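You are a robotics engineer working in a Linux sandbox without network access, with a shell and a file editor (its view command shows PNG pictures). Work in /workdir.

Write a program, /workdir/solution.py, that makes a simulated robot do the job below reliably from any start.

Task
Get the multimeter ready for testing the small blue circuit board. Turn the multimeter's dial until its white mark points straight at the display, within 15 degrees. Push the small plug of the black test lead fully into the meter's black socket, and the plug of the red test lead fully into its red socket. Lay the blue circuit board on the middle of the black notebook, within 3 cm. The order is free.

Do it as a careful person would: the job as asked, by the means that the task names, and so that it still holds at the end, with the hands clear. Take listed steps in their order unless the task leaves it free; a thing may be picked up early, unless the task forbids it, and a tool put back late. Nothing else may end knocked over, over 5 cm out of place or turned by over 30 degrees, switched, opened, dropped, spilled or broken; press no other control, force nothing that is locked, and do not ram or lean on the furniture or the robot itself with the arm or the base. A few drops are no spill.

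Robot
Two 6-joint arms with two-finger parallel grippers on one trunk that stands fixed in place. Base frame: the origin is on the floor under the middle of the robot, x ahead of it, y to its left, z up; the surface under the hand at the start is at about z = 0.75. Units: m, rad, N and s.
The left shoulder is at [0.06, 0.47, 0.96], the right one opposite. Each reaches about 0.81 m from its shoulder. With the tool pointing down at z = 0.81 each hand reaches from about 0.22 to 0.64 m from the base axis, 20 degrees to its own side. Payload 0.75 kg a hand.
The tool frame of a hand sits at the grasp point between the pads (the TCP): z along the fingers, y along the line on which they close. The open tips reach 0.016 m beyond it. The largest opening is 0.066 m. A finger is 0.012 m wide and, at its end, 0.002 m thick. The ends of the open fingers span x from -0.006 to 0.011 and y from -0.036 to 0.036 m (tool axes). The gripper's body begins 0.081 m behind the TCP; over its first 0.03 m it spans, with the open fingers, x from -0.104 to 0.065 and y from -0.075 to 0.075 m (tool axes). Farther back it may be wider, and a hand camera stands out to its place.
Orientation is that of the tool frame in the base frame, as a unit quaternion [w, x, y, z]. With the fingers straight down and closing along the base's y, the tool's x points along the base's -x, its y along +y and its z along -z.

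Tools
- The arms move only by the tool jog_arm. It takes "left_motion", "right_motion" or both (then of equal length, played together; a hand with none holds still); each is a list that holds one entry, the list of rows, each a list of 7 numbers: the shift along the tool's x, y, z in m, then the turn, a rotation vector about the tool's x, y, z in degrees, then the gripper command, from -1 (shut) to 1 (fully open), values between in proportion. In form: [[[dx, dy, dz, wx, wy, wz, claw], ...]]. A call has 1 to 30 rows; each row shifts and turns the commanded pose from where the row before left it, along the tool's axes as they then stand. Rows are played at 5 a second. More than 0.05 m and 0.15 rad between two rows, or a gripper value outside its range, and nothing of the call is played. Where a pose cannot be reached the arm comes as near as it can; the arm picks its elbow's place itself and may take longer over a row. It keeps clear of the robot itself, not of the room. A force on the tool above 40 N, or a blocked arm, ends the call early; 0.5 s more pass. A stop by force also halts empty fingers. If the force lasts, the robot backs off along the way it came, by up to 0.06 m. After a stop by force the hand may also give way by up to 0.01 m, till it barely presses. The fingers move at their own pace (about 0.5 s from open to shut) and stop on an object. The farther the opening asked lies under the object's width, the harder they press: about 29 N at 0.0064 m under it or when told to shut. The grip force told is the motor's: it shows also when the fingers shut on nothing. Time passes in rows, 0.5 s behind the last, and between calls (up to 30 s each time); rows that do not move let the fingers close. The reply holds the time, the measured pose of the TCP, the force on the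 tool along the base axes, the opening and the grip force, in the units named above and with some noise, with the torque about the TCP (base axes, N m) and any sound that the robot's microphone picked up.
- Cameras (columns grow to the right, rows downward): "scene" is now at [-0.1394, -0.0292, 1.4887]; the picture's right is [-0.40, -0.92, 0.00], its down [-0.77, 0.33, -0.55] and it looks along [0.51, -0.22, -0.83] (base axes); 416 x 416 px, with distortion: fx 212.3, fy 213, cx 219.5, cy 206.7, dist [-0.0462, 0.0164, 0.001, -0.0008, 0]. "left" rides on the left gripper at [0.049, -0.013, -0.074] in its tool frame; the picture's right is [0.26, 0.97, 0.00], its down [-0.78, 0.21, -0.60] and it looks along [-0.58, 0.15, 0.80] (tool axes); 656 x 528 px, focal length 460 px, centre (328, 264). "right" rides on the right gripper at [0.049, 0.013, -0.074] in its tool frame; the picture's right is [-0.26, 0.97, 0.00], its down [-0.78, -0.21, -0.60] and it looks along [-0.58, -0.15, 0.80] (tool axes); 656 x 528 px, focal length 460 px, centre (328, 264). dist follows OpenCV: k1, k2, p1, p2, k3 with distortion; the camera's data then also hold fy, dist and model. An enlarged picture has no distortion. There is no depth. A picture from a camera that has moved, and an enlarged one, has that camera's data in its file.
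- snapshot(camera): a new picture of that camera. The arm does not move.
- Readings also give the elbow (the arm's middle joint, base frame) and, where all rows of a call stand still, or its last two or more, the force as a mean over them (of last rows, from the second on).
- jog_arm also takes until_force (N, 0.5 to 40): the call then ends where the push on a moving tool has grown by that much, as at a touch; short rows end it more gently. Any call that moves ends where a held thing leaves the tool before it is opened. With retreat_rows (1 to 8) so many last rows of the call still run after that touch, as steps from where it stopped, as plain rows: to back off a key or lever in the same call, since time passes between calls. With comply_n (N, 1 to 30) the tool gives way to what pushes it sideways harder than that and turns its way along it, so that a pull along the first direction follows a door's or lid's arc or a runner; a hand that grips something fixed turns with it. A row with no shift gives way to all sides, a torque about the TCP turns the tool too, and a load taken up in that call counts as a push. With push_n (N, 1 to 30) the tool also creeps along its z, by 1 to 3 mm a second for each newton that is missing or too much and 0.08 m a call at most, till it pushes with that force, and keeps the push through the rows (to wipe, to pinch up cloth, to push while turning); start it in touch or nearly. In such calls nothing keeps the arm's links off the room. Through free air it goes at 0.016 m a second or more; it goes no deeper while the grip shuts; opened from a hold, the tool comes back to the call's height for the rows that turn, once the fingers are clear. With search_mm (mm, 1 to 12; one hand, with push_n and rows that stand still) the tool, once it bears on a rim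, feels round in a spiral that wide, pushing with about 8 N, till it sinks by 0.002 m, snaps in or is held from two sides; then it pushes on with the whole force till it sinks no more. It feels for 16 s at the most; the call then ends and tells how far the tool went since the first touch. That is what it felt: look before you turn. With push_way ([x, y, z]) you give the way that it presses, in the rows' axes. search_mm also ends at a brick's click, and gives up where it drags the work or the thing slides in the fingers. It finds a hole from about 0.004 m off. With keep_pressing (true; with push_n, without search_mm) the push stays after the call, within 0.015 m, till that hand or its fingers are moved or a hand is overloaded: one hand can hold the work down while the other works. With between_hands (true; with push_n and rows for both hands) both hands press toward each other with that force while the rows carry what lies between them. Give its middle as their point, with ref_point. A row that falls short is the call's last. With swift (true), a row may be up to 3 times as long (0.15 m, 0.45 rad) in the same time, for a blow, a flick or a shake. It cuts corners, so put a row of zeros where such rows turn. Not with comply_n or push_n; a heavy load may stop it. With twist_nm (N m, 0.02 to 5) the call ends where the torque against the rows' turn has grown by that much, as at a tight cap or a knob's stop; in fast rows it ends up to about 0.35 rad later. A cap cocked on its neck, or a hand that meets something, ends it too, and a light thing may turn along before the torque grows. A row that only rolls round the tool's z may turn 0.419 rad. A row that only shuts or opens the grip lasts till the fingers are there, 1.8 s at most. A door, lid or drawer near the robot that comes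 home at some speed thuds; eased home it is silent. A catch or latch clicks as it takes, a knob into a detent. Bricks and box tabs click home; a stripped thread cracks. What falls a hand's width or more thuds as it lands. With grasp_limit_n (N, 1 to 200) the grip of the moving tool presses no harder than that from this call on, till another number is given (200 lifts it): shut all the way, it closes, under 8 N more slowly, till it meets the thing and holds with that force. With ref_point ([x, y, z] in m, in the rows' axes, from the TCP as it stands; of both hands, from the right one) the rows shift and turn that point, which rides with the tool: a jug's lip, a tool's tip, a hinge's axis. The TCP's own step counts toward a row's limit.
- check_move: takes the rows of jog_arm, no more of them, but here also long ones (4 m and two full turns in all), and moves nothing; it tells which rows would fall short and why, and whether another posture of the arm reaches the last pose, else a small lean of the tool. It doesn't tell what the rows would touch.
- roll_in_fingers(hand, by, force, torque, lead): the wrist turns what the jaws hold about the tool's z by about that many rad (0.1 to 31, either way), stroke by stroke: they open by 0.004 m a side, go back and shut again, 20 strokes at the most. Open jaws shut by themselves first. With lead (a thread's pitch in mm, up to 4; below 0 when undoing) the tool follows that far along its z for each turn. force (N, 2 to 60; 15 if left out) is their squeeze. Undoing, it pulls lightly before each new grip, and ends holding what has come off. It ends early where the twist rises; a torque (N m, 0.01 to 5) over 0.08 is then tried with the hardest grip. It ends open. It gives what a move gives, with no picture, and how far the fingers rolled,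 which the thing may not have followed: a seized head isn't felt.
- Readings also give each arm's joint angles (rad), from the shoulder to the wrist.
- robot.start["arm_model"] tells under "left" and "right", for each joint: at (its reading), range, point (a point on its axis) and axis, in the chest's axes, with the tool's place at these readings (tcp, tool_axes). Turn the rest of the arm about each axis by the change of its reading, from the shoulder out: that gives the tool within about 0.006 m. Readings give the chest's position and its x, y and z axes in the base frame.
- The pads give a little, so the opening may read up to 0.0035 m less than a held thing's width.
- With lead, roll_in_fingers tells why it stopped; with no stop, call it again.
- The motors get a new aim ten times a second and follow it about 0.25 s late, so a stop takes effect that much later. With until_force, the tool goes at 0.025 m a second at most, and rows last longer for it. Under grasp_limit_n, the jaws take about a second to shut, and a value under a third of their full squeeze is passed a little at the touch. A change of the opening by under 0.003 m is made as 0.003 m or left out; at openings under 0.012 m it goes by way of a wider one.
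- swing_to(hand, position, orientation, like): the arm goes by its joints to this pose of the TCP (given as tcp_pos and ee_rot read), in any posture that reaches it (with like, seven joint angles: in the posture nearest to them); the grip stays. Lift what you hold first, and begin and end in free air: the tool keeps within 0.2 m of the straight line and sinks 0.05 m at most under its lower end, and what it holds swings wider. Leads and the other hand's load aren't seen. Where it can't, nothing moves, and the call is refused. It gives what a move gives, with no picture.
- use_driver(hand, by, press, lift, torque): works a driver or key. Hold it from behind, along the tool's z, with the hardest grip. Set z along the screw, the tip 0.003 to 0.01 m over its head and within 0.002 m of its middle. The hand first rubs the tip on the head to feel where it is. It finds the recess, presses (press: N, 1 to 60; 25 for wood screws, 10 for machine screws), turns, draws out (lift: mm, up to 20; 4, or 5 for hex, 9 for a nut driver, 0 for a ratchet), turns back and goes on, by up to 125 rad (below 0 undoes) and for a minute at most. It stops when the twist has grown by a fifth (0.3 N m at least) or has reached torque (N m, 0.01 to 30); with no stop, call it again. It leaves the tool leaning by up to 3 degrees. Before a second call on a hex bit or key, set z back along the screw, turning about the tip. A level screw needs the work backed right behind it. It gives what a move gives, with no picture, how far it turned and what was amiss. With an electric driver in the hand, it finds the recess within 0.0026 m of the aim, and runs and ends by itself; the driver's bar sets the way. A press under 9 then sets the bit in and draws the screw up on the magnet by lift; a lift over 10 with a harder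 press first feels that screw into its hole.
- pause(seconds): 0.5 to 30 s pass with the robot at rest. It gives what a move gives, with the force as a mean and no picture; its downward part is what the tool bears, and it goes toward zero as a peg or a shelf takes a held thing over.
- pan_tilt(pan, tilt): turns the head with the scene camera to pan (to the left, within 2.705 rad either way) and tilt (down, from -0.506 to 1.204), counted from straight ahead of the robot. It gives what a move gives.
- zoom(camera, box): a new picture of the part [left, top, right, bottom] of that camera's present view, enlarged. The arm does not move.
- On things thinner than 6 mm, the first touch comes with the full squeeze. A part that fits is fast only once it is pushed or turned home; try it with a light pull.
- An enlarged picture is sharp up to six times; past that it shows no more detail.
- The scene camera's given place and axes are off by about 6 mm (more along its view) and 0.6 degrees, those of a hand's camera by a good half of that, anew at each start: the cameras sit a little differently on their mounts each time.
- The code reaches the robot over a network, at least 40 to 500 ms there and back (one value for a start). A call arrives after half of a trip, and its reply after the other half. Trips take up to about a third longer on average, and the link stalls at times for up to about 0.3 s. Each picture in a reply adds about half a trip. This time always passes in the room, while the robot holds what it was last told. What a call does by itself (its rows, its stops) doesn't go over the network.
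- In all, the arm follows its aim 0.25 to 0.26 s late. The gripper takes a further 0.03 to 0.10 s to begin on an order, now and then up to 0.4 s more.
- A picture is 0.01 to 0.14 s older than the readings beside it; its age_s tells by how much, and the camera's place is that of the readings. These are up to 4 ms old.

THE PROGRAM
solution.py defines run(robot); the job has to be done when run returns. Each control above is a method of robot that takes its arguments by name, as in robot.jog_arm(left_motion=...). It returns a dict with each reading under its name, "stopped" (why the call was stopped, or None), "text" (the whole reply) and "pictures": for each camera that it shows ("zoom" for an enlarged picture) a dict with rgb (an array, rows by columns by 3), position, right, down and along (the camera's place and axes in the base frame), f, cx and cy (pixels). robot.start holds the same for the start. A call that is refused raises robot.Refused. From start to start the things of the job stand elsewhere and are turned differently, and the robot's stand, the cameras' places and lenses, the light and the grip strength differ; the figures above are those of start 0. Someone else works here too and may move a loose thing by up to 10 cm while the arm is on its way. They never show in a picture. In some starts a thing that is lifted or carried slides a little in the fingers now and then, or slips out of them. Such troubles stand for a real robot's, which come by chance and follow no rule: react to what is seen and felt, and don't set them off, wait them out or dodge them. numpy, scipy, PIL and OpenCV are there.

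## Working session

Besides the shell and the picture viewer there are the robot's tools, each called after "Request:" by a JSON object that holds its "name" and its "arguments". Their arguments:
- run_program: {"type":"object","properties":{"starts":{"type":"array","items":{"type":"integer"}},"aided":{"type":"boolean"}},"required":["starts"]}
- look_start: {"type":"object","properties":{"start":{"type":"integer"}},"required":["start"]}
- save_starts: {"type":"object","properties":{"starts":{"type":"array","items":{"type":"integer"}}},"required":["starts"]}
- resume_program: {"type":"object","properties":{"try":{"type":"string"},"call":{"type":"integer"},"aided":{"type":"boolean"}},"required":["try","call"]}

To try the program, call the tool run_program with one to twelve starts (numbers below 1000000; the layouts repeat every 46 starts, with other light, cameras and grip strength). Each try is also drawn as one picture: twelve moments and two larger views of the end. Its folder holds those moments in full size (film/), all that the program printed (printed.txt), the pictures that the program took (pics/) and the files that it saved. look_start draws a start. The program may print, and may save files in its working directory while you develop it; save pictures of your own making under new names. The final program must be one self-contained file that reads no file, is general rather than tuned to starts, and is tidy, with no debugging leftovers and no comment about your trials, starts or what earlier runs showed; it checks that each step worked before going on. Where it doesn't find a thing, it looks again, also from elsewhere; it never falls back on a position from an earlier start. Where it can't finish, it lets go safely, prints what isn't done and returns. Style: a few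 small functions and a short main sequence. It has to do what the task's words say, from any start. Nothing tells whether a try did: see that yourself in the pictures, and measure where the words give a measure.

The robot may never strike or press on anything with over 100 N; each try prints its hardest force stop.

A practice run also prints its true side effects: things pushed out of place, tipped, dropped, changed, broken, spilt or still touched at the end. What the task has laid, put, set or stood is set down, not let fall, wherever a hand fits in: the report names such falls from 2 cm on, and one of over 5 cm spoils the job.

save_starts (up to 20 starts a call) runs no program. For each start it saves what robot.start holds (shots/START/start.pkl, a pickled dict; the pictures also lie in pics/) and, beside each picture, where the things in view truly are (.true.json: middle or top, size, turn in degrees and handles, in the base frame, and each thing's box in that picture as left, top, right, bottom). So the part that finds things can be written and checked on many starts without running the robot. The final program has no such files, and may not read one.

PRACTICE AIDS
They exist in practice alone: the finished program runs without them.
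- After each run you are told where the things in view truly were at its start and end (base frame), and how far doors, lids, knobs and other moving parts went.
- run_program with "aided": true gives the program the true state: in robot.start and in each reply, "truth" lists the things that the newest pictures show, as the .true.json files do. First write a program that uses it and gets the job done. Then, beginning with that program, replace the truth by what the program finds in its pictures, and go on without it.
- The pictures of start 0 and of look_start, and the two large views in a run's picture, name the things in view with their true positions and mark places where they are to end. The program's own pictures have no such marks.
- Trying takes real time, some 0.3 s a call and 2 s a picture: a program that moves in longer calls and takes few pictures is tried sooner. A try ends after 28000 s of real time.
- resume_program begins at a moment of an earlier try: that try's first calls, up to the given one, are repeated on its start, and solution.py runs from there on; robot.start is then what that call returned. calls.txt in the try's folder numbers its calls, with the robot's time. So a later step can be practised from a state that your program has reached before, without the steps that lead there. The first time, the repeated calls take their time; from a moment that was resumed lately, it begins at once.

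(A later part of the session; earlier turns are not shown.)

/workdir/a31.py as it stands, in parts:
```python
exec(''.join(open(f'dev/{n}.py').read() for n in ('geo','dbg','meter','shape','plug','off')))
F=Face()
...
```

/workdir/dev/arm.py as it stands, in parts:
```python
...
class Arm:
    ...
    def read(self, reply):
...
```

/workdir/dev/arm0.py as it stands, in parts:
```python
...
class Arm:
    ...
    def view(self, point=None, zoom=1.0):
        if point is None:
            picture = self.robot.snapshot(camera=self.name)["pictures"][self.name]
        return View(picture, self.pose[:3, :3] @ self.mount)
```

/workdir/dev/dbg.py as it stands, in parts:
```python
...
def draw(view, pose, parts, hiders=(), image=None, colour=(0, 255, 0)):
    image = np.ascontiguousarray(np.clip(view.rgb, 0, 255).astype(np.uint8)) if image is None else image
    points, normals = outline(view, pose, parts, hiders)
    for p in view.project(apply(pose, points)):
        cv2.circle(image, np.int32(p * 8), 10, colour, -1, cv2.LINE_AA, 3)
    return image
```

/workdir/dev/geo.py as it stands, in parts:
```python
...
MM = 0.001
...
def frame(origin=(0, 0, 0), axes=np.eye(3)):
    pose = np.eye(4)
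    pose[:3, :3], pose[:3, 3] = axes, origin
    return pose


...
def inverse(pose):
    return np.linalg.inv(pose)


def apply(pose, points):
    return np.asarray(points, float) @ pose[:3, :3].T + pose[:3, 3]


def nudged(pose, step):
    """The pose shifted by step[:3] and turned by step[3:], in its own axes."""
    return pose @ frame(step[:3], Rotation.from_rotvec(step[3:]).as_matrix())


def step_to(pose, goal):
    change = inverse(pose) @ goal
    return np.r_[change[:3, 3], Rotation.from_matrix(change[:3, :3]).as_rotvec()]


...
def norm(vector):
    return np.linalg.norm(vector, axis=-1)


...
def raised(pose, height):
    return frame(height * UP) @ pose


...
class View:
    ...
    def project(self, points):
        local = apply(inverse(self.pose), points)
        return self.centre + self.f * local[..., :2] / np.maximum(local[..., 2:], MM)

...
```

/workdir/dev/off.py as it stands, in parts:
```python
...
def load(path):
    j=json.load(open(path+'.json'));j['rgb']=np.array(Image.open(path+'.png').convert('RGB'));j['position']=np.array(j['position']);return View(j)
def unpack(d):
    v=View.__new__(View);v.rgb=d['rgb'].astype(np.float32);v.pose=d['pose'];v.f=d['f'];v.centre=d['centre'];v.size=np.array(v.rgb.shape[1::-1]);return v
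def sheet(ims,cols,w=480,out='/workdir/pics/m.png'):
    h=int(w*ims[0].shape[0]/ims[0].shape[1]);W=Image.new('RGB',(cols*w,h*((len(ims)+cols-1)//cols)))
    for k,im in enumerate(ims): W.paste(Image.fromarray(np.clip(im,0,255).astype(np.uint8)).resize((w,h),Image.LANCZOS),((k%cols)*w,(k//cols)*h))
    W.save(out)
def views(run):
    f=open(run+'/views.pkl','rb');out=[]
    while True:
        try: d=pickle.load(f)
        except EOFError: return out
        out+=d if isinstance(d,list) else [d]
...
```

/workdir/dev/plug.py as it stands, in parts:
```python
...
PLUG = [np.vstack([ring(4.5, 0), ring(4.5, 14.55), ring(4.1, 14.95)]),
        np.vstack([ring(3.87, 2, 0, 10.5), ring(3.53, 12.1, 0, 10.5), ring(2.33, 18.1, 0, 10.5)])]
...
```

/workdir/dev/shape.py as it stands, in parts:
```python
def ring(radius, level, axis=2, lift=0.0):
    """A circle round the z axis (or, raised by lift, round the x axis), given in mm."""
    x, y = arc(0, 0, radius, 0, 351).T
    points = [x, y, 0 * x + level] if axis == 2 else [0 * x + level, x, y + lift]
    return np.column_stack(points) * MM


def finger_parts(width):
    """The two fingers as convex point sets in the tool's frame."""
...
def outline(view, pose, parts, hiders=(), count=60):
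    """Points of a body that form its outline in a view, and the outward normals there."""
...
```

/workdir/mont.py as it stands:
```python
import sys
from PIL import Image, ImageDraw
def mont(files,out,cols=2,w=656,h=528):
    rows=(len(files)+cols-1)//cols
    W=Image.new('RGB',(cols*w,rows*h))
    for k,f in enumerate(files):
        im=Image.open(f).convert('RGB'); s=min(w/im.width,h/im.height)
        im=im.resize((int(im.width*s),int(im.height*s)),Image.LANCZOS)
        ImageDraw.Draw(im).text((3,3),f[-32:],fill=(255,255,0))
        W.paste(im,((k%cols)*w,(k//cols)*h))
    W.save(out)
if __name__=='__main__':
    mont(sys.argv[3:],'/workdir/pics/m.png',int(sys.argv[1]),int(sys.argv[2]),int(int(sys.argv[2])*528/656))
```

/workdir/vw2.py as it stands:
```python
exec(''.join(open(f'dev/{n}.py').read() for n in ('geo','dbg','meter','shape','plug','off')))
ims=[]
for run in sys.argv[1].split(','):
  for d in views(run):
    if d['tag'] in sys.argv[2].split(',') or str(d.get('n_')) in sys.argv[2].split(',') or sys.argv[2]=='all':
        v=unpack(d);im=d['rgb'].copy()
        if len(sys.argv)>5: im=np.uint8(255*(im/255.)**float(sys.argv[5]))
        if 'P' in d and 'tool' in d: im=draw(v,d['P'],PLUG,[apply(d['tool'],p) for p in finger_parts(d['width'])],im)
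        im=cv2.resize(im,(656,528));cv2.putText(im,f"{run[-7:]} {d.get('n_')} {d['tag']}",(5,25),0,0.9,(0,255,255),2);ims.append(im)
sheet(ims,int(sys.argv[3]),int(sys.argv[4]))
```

View /workdir/pics/m.png

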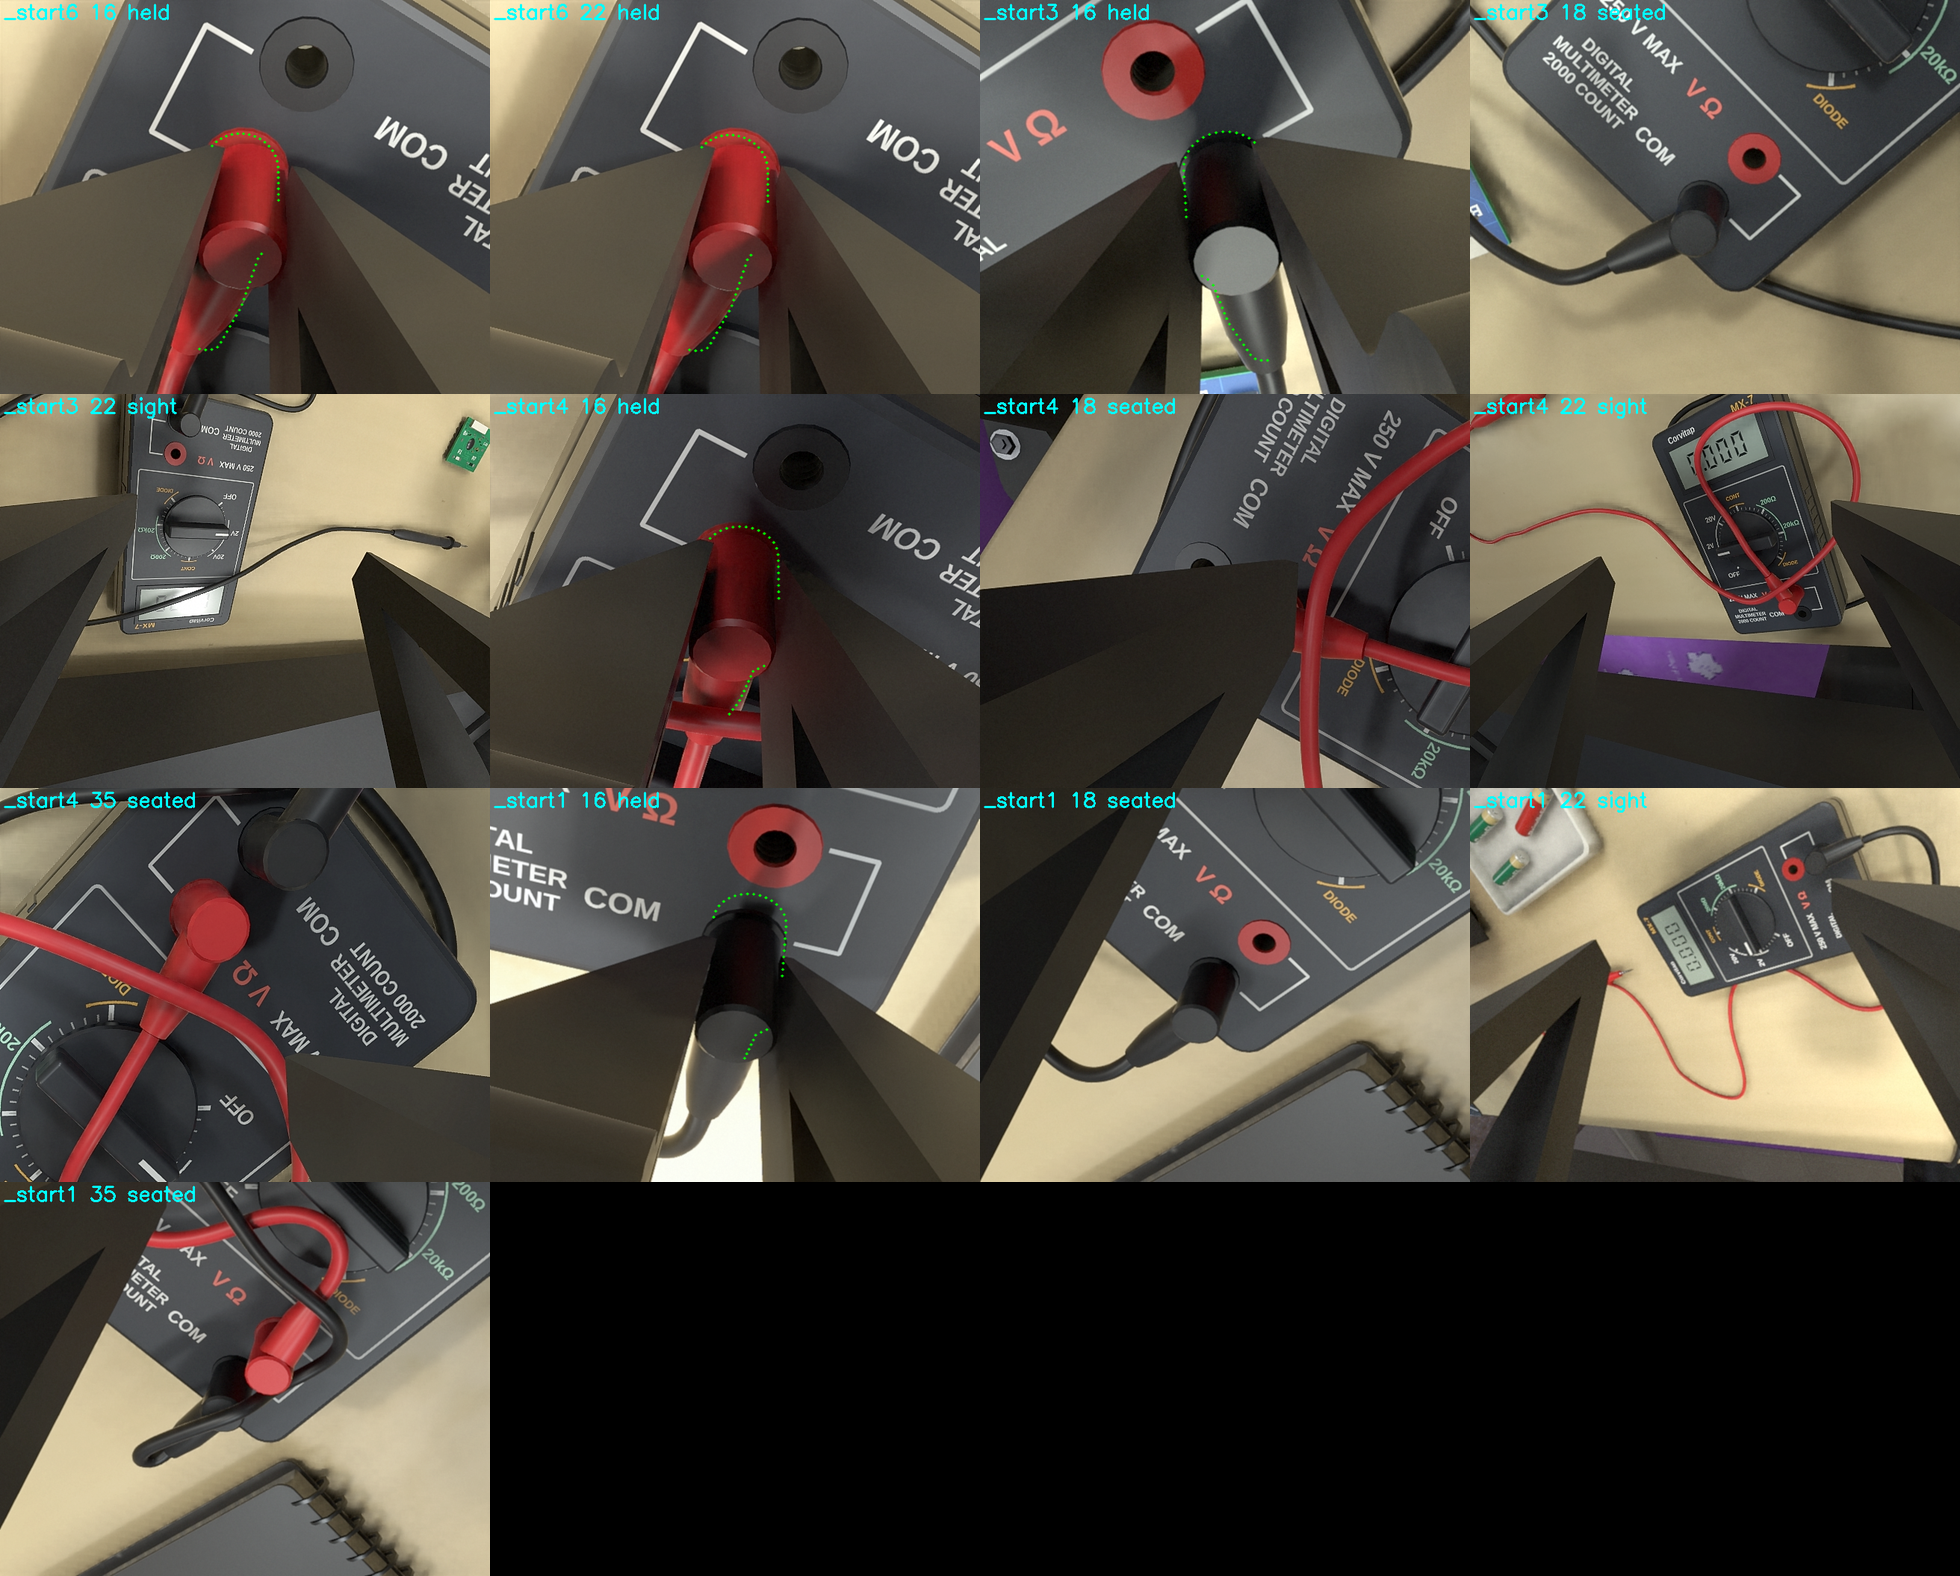

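```bash
cd /workdir && cat > dev/held.py <<'E'


PIN = np.vstack([ring(1.9, 0), ring(1.9, -9)])
CAP = ring(4.1, 14.95)


def edge_field(rgb, scale):
    """Strength and doubled direction of a picture's edges, faint ones too; scale in pixels a mm."""
    smooth = cv2.GaussianBlur(np.sqrt(rgb + 4), (0, 0), 0.1 * scale)
    down, right = np.gradient(smooth * scale, axis=(0, 1))
    field = np.sum((right + 1j * down) ** 2, -1)
    field /= cv2.GaussianBlur(abs(field), (0, 0), 0.3 * scale) + 1.0
    return np.float32(np.dstack([field.real, field.imag]))


def fit_edges(view, guess, layers, spread):
    """Searches round a guess for the pose at which the most outlines lie along edges. Each layer
    is a list of parts with what may hide them. Gives the pose and the mean edge strength."""
    scale = MM * view.f / norm(guess[:3, 3] - view.pose[:3, 3])
    field, random = edge_field(view.rgb, scale), np.random.default_rng(0)
    mean, cover = np.zeros(6), np.diag(np.square(spread))
    for blur in np.geomspace(0.4, 0.05, 9):
        outlines = [outline(view, nudged(guess, mean), *layer) for layer in layers]
        points, normals = (np.vstack(each) for each in zip(*outlines))
        doubled = np.column_stack([normals[:, 0] ** 2 - normals[:, 1] ** 2, 2 * normals[:, 0] * normals[:, 1]])
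        steps = random.multivariate_normal(mean, cover, 3000)
        moved = points @ Rotation.from_rotvec(-steps[:, 3:]).as_matrix() + steps[:, None, :3]
        found = cv2.remap(cv2.GaussianBlur(field, (0, 0), blur * scale), np.float32(view.project(apply(guess, moved))), None, cv2.INTER_LINEAR)
        scores = np.mean(np.sum(found * doubled, -1), 1)
        best = steps[np.argsort(0.004 * norm(steps / spread) ** 2 - scores)[:60]]
        mean, cover = best.mean(0), 1.5 * np.cov(best.T)
    return nudged(guess, mean), scores.max()


def plug_in_hand(view, guess, fingers):
    middle = frame([0, 0, 11 * MM])
    parts = [part - middle[:3, 3] for part in [*PLUG, PIN, CAP]]
    near = [min(fingers, key=lambda finger: norm(finger.mean(0) - view.pose[:3, 3]))]
    pose, score = fit_edges(view, guess @ middle, [(parts[:3], near), (parts[3:], ())], np.array([0.0015, 0.0007, 0.002, 0.02, 0.12, 0.12]))
    return pose @ inverse(middle), score
E
cat > a32.py <<'E'
exec(''.join(open(f'dev/{n}.py').read() for n in ('geo','dbg','meter','shape','plug','held','off')))
ims=[]
for run in sys.argv[1].split(','):
  for d in views(run):
    if d['tag']=='held':
        v=unpack(d);f=[apply(d['tool'],p) for p in finger_parts(d['width'])];t=time.time()
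        P,s=plug_in_hand(v,d['P'],f)
        C=inverse(v.pose)@P;e=step_to(d['P'],P)
        extra=''
        if d.get('snapped'):
            S=d['socket'].copy();S[:3,3]=v.pose[:3,3]+0.98*(S[:3,3]-v.pose[:3,3]);extra=np.round(step_to(S,P)[:3]*1e3,1)
        print(run[9:],d['n_'],d['colour'],d.get('stage'),round(s,2),'cam',np.round(C[:3,3]*1e3,1),'vs guess',np.round(e[:3]*1e3,1),np.round(np.degrees(e[3:])),extra,round(time.time()-t,1))
        im=np.uint8(255*(d['rgb']/255.)**0.7);im=draw(v,P,PLUG+[PIN],(),im);im=draw(v,P,[CAP],(),im,(255,255,0))
        im=im[40:480,130:530].copy();cv2.putText(im,f"{run[9:]} {d['n_']} {s:.2f}",(5,25),0,0.9,(0,255,255),2);ims.append(im)
sheet(ims,8,245)
E
python3 a32.py runs/025_start1,runs/025_start2,runs/025_start3,runs/025_start4,runs/025_start6,runs/025_start7
```

```text
start1 10 black shut 1.53 cam [  2.4 -24.1 107.7] vs guess [-1.1  0.2  2.3] [-0.  6. -0.]  1.1
start1 11 black lifted 1.73 cam [  2.4 -24.1 107.7] vs guess [-1.   0.1  2.6] [-1.  6. -0.]  0.9
start1 13 black hover 1.81 cam [  2.4 -24.1 107.7] vs guess [-0.8  1.2  2.4] [-0.  6.  0.]  0.9
start1 16 black pushed 1.24 cam [  2.7 -22.3 106.1] vs guess [-1.1  0.1  5.2] [ 2. -0.  0.] [-1.3  0.4  0.4] 0.8
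start1 27 red shut 1.48 cam [  2.3 -23.2 106.7] vs guess [ 1.9 -0.1  2.8] [-2.  4. -0.]  0.7
start1 28 red lifted 1.43 cam [  2.1 -23.2 108.3] vs guess [ 0.8 -0.   2. ] [-2.  5. -2.]  0.8
start1 30 red hover 1.7 cam [  2.1 -23.1 106. ] vs guess [3.  0.2 3.2] [-2.  4. -2.]  0.8
start1 33 red pushed 1.23 cam [  1.8 -23.2 113.3] vs guess [-3.1 -0.3 -0.9] [-2.  6. -4.] [-6.4 -0.9 -4.4] 0.7
start2 10 red shut 1.17 cam [ -3.6 -22.7 103.2] vs guess [3.1 2.8 2.5] [1. 0. 1.]  0.8
start2 11 red lifted 1.53 cam [ -2.4 -22.6 104.5] vs guess [2.2 1.3 2.4] [-6.  0. -0.]  0.8
start2 13 red hover 1.64 cam [ -2.6 -22.4 103.9] vs guess [4.7 1.8 2.4] [-5.  3.  5.]  0.6
start2 16 red pushed 1.54 cam [ -2.7 -22.  103.4] vs guess [4.9 1.6 3.4] [-5.  5.  5.]  0.7
start2 19 red pushed 1.63 cam [ -2.6 -22.  103.2] vs guess [5.  2.1 3.7] [-5.  4.  5.]  0.7
start2 22 red pushed 1.39 cam [ -2.8 -22.2 105.3] vs guess [2.8 1.7 2.6] [-4.  5.  4.]  0.7
start2 25 red pushed 1.57 cam [ -3. -22. 104.] vs guess [4.1 1.7 3.3] [-4.  5.  5.]  0.8
start3 10 black shut 1.33 cam [  1.  -23.4 100. ] vs guess [ 1.2  0.1 -0. ] [-1. -4.  1.]  0.6
start3 11 black lifted 1.83 cam [  1.  -24.4  96. ] vs guess [-2.4  1.3  2.3] [ 1.  3. -2.]  0.8
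start3 13 black hover 1.95 cam [  1.  -24.   94.5] vs guess [-2.4  0.6  3.3] [ 1.  2. -2.]  0.7
start3 16 black pushed 1.5 cam [  1.1 -23.1  97.9] vs guess [ 0.9 -0.1  1.9] [-1. -4. -1.] [ 0.8  0.1 -0.1] 0.6
start4 10 red shut 1.18 cam [  0.6 -19.6 104.4] vs guess [-1.1 -1.4  2.3] [ 3. -2.  2.]  0.8
start4 11 red lifted 1.45 cam [  0.6 -19.9 102.4] vs guess [-2.7 -1.7  3.7] [ 2. -0.  3.]  0.7
start4 13 red hover 1.75 cam [  0.6 -19.8 102. ] vs guess [-2.9 -0.8  3.7] [ 2. -0.  4.]  0.7
start4 16 red pushed 1.46 cam [  0.2 -19.6 103.4] vs guess [-1.4 -1.   2.9] [-0. -1.  4.] [ 0.6  0.  -0.6] 0.8
start4 27 black shut 1.76 cam [ -1.  -19.2 103.1] vs guess [ 2.1 -0.1  2.8] [-0. -5. -1.]  0.6
start4 28 black lifted 1.87 cam [ -0.9 -19.2 103.2] vs guess [1.6 0.1 2.7] [-1. -5. -1.]  0.7
start4 30 black hover 1.62 cam [ -0.9 -19.3 101. ] vs guess [ 3.6 -0.8  4.3] [-1. -7. -1.]  0.7
start4 33 black pushed 1.81 cam [ -0.9 -18.4 102.6] vs guess [ 1.9 -0.   3.5] [ 0. -1. -1.] [0.7 0.1 1.1] 0.7
start6 10 red shut 1.47 cam [ -1.  -21.3 105.1] vs guess [-0.3  0.2  2.8] [-1.  9. -1.]  0.7
start6 11 red lifted 1.81 cam [ -1.  -21.7 103.1] vs guess [-1.9 -0.2  4.4] [-2. 12. -4.]  0.8
start6 13 red hover 1.75 cam [ -1.  -21.8 103.3] vs guess [-2.4  0.4  4.1] [-2. 12. -3.]  0.8
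start6 16 red pushed 1.48 cam [ -0.8 -20.8 104.2] vs guess [-0.5  1.1  3.9] [ -1.   9. -10.]  0.8
start6 19 red pushed 1.51 cam [ -0.9 -21.1 103. ] vs guess [-1.6  0.9  4.6] [-2. 10. -9.]  0.9
start6 22 red pushed 1.48 cam [ -0.9 -20.6 103.9] vs guess [-0.8  1.   4.5] [ -2.   9. -11.]  0.8
start6 25 red pushed 1.58 cam [ -0.4 -20.8 102.1] vs guess [-2.2  1.5  5.7] [ -1.  12. -10.]  1.0
start7 10 black shut 1.87 cam [  0.2 -21.4 100.9] vs guess [1.5 0.2 2.8] [-2.  0. -1.]  0.8
start7 11 black lifted 2.03 cam [  0.1 -21.4 101.1] vs guess [1.7 0.6 2.6] [-2.  1. -1.]  0.7
start7 13 black hover 2.04 cam [  0.3 -21.4 100.8] vs guess [ 1.6 -1.3  2.8] [-2.  0.  0.]  0.9
```

View /workdir/pics/m.png

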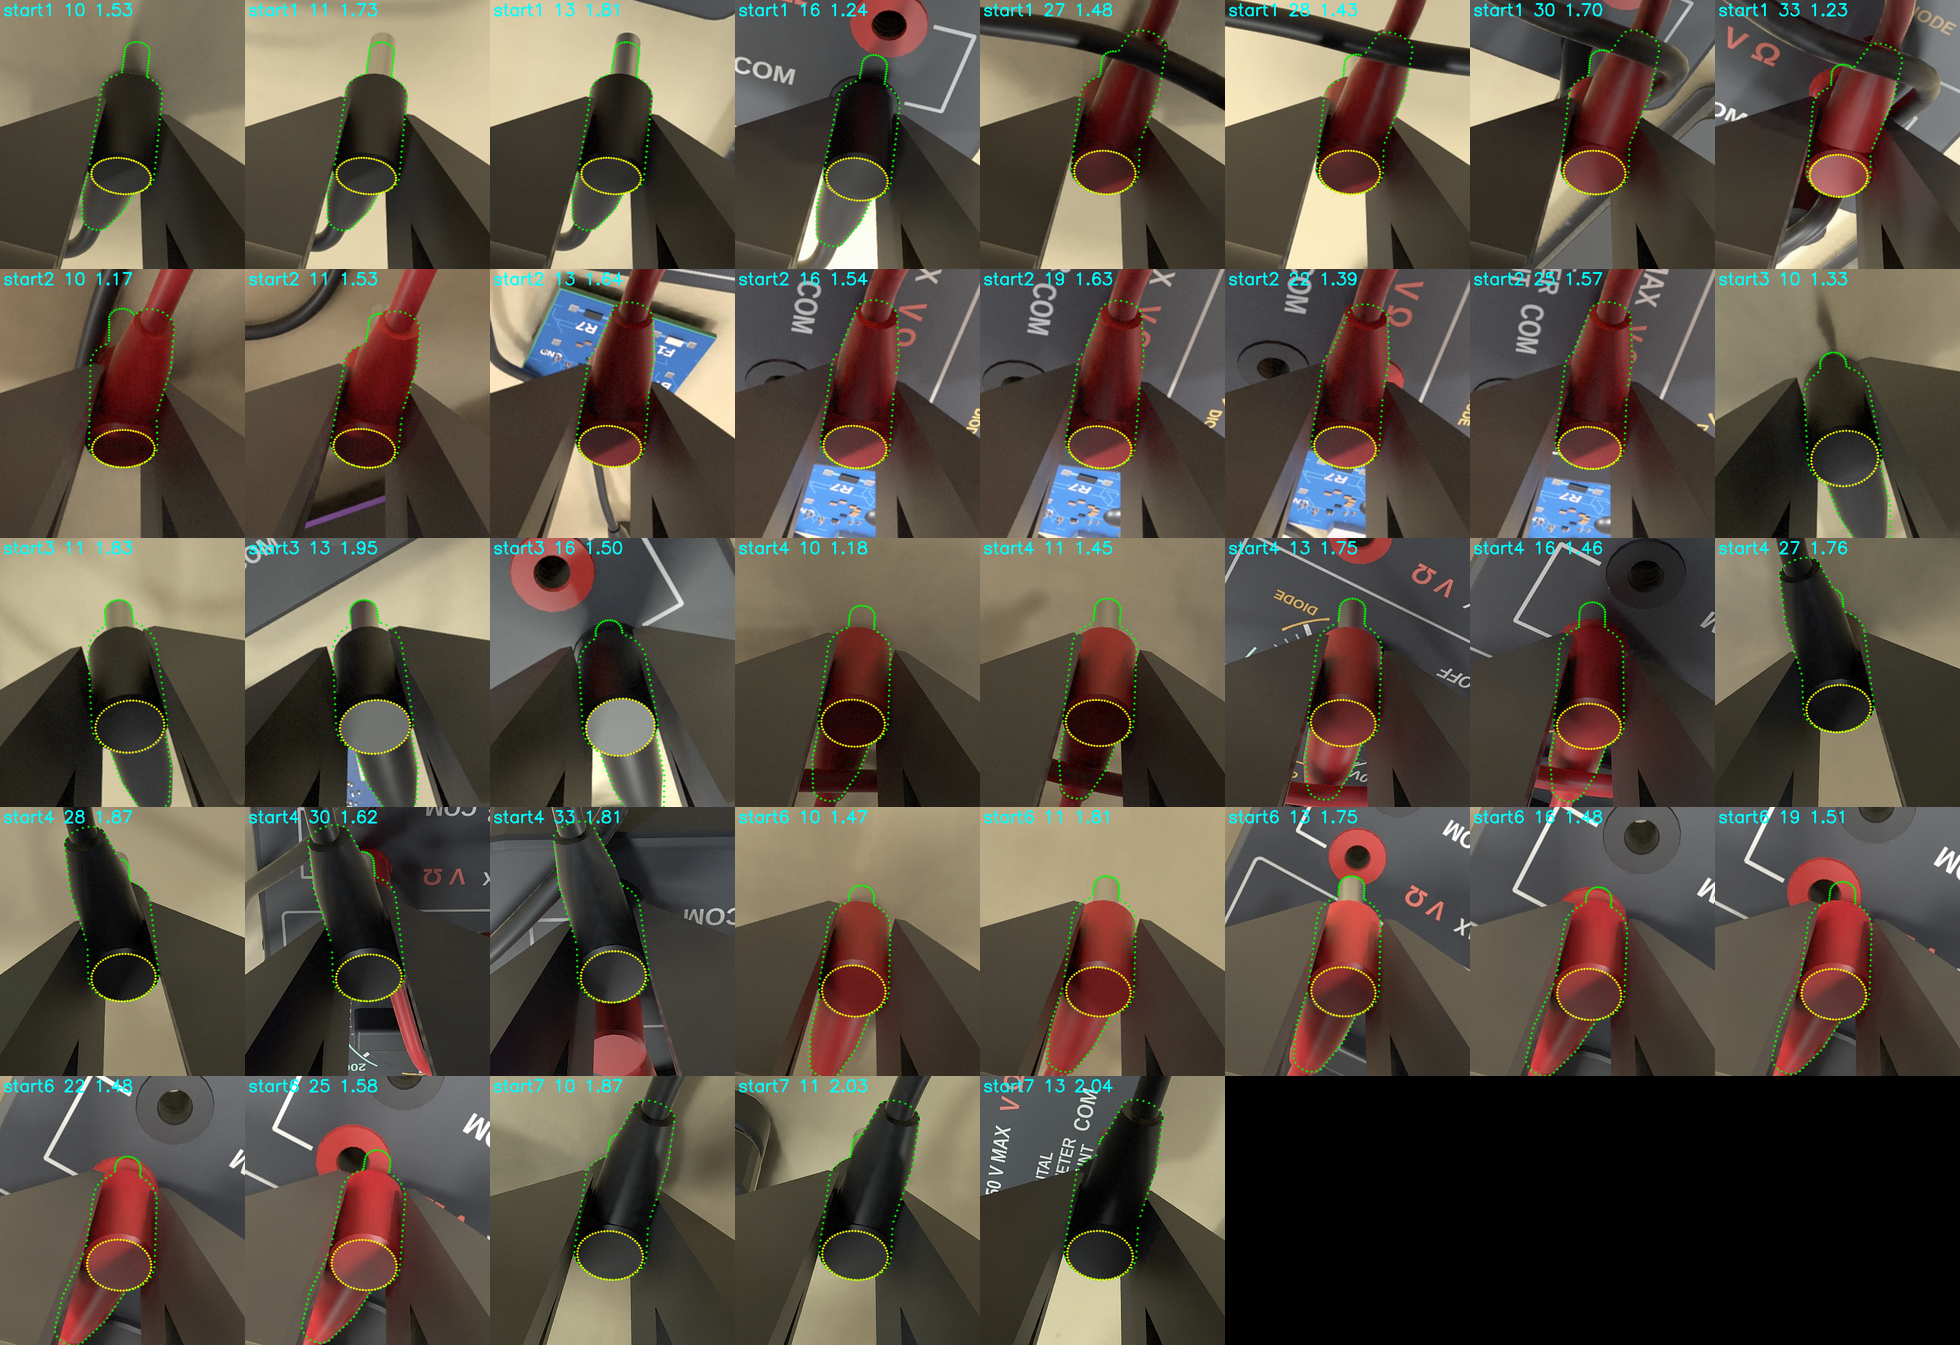

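```bash
cd /workdir && cat > a33.py <<'E'
exec(''.join(open(f'dev/{n}.py').read() for n in ('geo','dbg','meter','shape','plug','held','off')))
D=[(run,d) for run in 'runs/025_start1,runs/025_start2,runs/025_start3,runs/025_start4,runs/025_start6,runs/025_start7'.split(',') for d in views(run) if d['tag']=='held' and d['stage'] in('lifted','hover')]
def fit(v,guess,f,pin,caps):
    middle = frame([0, 0, 11 * MM])
    parts=[p-middle[:3,3] for p in [*PLUG,pin]];near=[min(f,key=lambda finger: norm(finger.mean(0)-v.pose[:3,3]))]
    P,s=fit_edges(v,guess@middle,[(parts,near)]+[([c-middle[:3,3]],()) for c in caps],np.array([0.0015,0.0007,0.002,0.02,0.12,0.12]))
    return P@inverse(middle),s
def pin(r,l): return np.vstack([ring(r,0),ring(r,-l)])
for name,p,caps in [('11',pin(1.9,11),[CAP,ring(4.5,14.55)]),('12',pin(1.9,12),[CAP,ring(4.5,14.55)]),('13',pin(1.9,13),[CAP,ring(4.5,14.55)]),('12 r2',pin(2,12),[CAP,ring(4.5,14.55)]),('12 4.2',pin(2,12),[ring(4.2,15),ring(4.5,14.6)]),('12 4.0',pin(2,12),[ring(4.0,15),ring(4.5,14.5)])]:
    R=[]
    for run,d in D:
        v=unpack(d);f=[apply(d['tool'],q) for q in finger_parts(d['width'])]
        P,s=fit(v,raised(d['P'],0.0025),f,p,caps);R.append([s,(inverse(v.pose)@P)[2,3]*1e3,step_to(d['P'],P)[2]*1e3])
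    R=np.array(R);print(name,R[:,0].mean().round(3),R[:,1].round(1),R[:,2].mean().round(2),np.abs(R[::2,1]-R[1::2,1]).mean().round(2))
E
python3 a33.py; python3 vw2.py runs/025_start0 plug,sight 5 390; grep -E "guess|see plug|travel" runs/025_start0/log.txt | cut -c1-120; grep -E "guess|see plug" runs/025_start3/log.txt | cut -c1-120
```

```text
11 1.56 [107.4 107.5 106.7 106.3 106.5 106.8  97.8  96.7 104.3 104.  103.4 103.  104.7 104.8 101.1 101. ] 2.41 0.35
12 1.473 [108.5 108.6 106.5 106.4 105.4 108.4  98.5  97.3 104.1 103.8 103.5 103.8 104.7 104.1 101.1 100.8] 2.34 0.74
13 1.452 [107.6 107.6 106.4 106.4 104.2 107.4  98.1  98.1 104.1 103.2 103.5 104.8 104.8 104.5 101.1 100.8] 2.41 0.77
12 r2 1.469 [109.  109.1 106.8 106.2 103.9 107.1  98.8  97.6 105.1 104.  103.4 103.8 105.  104.3 100.9 100.9] 2.31 0.94
12 4.2 1.375 [110.1 110.4 107.9 106.8 106.5 108.1 100.   98.9 105.7 106.6 103.6 104.4 105.4 107.4 101.5 101.3] 1.31 1.0
12 4.0 1.531 [108.3 108.1 106.  105.6 103.7 107.9  98.   96.2 104.1 103.1 103.3 103.4 104.5 103.3 100.6 100.7] 2.81 1.11
  travel left 0.81 [ 250.  320. 1000.] yaw 135.0 z [ 0. -0. -1.]
  travel right 0.81 [ 250. -320. 1000.] yaw -135.0 z [ 0.  0. -1.]
guess None 0.61 [361.7 165.  750. ] yaw -100.0 z [0. 0. 1.]
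  travel left 0.81 [349.9  -5.6 853.2] yaw 120.0 z [ 0.087 -0.15  -0.985]
  travel left 0.81 [392.5 -48.9 863.6] yaw 10.3 z [ 0.087 -0.15  -0.985]
  travel left 0.81 [312.4 -42.5 852.5] yaw -131.8 z [ 0.211 -0.366 -0.906]
  travel left 0.81 [381.1 -29.  863.1] yaw 11.7 z [ 0.211 -0.366 -0.906]
  travel left 0.81 [371.1 174.3 811.9] yaw 134.7 z [-0.241  0.243 -0.94 ]
see plug red 0.74 0.28 [346.9 176.9 750. ] yaw -88.9 z [0.033 0.005 0.999]
guess None 0.56 [361.7 227.1 750. ] yaw 100.0 z [0. 0. 1.]
  travel left 0.95 [304.6 238.4 840.3] yaw -163.4 z [ 0.135 -0.109 -0.985]
see plug red 0.57 0.35 [343.5 238.9 750. ] yaw 88.0 z [-0.083 -0.023  0.996]
guess None 0.53 [496.  135.5 750. ] yaw 100.0 z [0. 0. 1.]
  travel left 0.95 [458.6 130.1 850.6] yaw -162.4 z [-0.069  0.053 -0.996]
see plug red 0.55 0.24 [484.9 145.  750. ] yaw 124.7 z [-0.045 -0.165  0.985]
  travel left 0.81 [255.2  99.6 920.8] yaw 116.0 z [-0.15   0.308 -0.94 ]
guess 0.08 0.64 [348.7 174.  750. ] yaw -100.0 z [0. 0. 1.]
guess 0.08 0.59 [347.  233.8 750. ] yaw 100.0 z [0. 0. 1.]
guess 0.08 0.49 [347.  212.9 750. ] yaw 100.0 z [0. 0. 1.]
  travel left 0.81 [ 250.  320. 1000.] yaw 135.0 z [ 0. -0. -1.]
  travel right 0.81 [347.7 -70.7 863.9] yaw -124.3 z [-0.049 -0.072 -0.996]
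  travel right 0.81 [302.4 -47.7 853.5] yaw 127.4 z [ 0.238  0.349 -0.906]
  travel right 0.81 [370.2 -68.8 863.2] yaw -16.1 z [ 0.238  0.349 -0.906]
  travel right 0.81 [395.9 -31.2 858.6] yaw -14.4 z [-0.049 -0.072 -0.996]
  travel right 0.81 [254.  -99.8 921.5] yaw -116.0 z [-0.15  -0.308 -0.94 ]
guess -0.08 0.49 [323.3 -57.  750. ] yaw 80.0 z [0. 0. 1.]
guess -0.08 0.3 [288.3  98.5 750. ] yaw 60.0 z [0. 0. 1.]
guess -0.08 0.26 [299.  134.1 750. ] yaw -100.0 z [0. 0. 1.]
  travel right 0.81 [ 250. -320. 1000.] yaw -135.0 z [ 0.  0. -1.]
  travel left 0.81 [250.5 260.2 920.8] yaw 129.6 z [-0.218  0.264 -0.94 ]
guess 0.24 0.6 [347.4 175.4 750. ] yaw -100.0 z [0. 0. 1.]
guess 0.24 0.6 [345.7 236.8 750. ] yaw 100.0 z [0. 0. 1.]
guess 0.24 0.51 [346.  203.5 750. ] yaw -100.0 z [0. 0. 1.]
  travel left 0.81 [289.8 218.9 840.3] yaw -167.6 z [ 0.127 -0.118 -0.985]
see plug red 0.55 0.36 [348.4 177.7 750. ] yaw -87.4 z [-0.241 -0.093  0.966]
  travel left 0.81 [ 250.  320. 1000.] yaw 135.0 z [ 0. -0. -1.]
  travel right 0.81 [ 249.2 -260.1  921.5] yaw -129.5 z [-0.218 -0.264 -0.94 ]
guess -0.24 0.47 [325.  -37.4 750. ] yaw -80.0 z [0. 0. 1.]
guess None 0.72 [ 402.7 -118.   750. ] yaw -80.0 z [0. 0. 1.]
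see plug black 0.75 0.75 [ 406.  -111.   750.1] yaw -87.1 z [-0.025  0.072  0.997]
see plug black 0.81 0.69 [ 405.7 -109.1  750.1] yaw -85.6 z [-0.001 -0.     1.   ]
see plug black 0.79 0.58 [ 405.5 -109.5  750.1] yaw -85.4 z [0.001 0.013 1.   ]
guess None 0.62 [340.  164.3 750. ] yaw -100.0 z [0. 0. 1.]
see plug red 0.7 0.39 [347.  164.8 750. ] yaw -88.9 z [-0.06  -0.202  0.978]
guess None 0.55 [338.7 226.2 750. ] yaw 100.0 z [0. 0. 1.]
see plug red 0.59 0.36 [344.1 224.6 750. ] yaw 86.5 z [-0.11  -0.019  0.994]
guess None 0.54 [517.6 139.3 750. ] yaw 80.0 z [0. 0. 1.]
```

```bash
cd /workdir && ls runs/025_start0/pics | tr '\n' ' '; python3 - <<'E'
import json,glob
for f in sorted(glob.glob('/workdir/runs/025_start1/pics/*.json'))[14:22]:
    if 'true' in f: continue
    j=json.load(open(f));print(f[-20:],{k:j[k] for k in j if k in('along','cx','cy','f','position','age_s')})
E
python3 mont.py 4 490 $(ls runs/025_start0/pics/*left.png runs/025_start0/pics/*right.png runs/025_start0/pics/*zoom.png | sort | tail -12)
```

```text
000_left.json 000_left.png 000_right.json 000_right.png 000_scene.json 000_scene.png 005_scene.json 005_scene.png 006_zoom.json 006_zoom.png 007_zoom.json 007_zoom.png 008_zoom.json 008_zoom.png 011_scene.json 011_scene.png 012_zoom.json 012_zoom.png 013_zoom.json 013_zoom.png 014_zoom.json 014_zoom.png 018_left.json 018_left.png 022_left.json 022_left.png 026_left.json 026_left.png 030_left.json 030_left.png 033_zoom.json 033_zoom.png 036_zoom.json 036_zoom.png 039_zoom.json 039_zoom.png 042_left.json 042_left.png 048_right.json 048_right.png 051_right.json 051_right.png 055_right.json 055_right.png 058_right.json 058_right.png 061_right.json 061_right.png 065_left.json 065_left.png 067_zoom.json 067_zoom.png 071_right.json 071_right.png 1/pics/030_left.json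 {'position': [0.3912, -0.0268, 0.9313], 'along': [0.1246, 0.6865, -0.7164], 'f': 459.9, 'cx': 328.0, 'cy': 264.0, 'age_s': 0.032}
1/pics/033_zoom.json {'position': [0.2907, 0.0388, 0.9073], 'along': [0.3776, -0.085, -0.922], 'f': 1009.0, 'cx': 471.7, 'cy': 461.5, 'age_s': 0.044}
1/pics/037_zoom.json {'position': [0.2949, 0.1067, 0.8479], 'along': [-0.0209, -0.8001, -0.5995], 'f': 1011.8, 'cx': 299.4, 'cy': 532.4, 'age_s': 0.032}
1/pics/043_zoom.json {'position': [0.2967, 0.1022, 0.836], 'along': [-0.0233, -0.8137, -0.5809], 'f': 1471.6, 'cx': 313.6, 'cy': 608.0, 'age_s': 0.017}
1/pics/048_zoom.json {'position': [0.2948, 0.1033, 0.8231], 'along': [-0.0161, -0.8089, -0.5877], 'f': 1196.2, 'cx': 317.6, 'cy': 463.0, 'age_s': 0.034}
1/pics/051_zoom.json {'position': [0.2958, 0.1033, 0.8613], 'along': [-0.0057, -0.8074, -0.59], 'f': 1196.2, 'cx': 317.6, 'cy': 463.0, 'age_s': 0.032}
1/pics/053_left.json {'position': [0.4103, 0.0782, 0.8889], 'along': [0.2137, -0.7375, -0.6406], 'f': 459.9, 'cx': 328.0, 'cy': 264.0, 'age_s': 0.015}
1/pics/054_zoom.json {'position': [0.4111, 0.078, 0.8889], 'along': [0.2178, -0.7379, -0.6388], 'f': 1196.2, 'cx': 317.6, 'cy': 463.0, 'age_s': 0.019}
```

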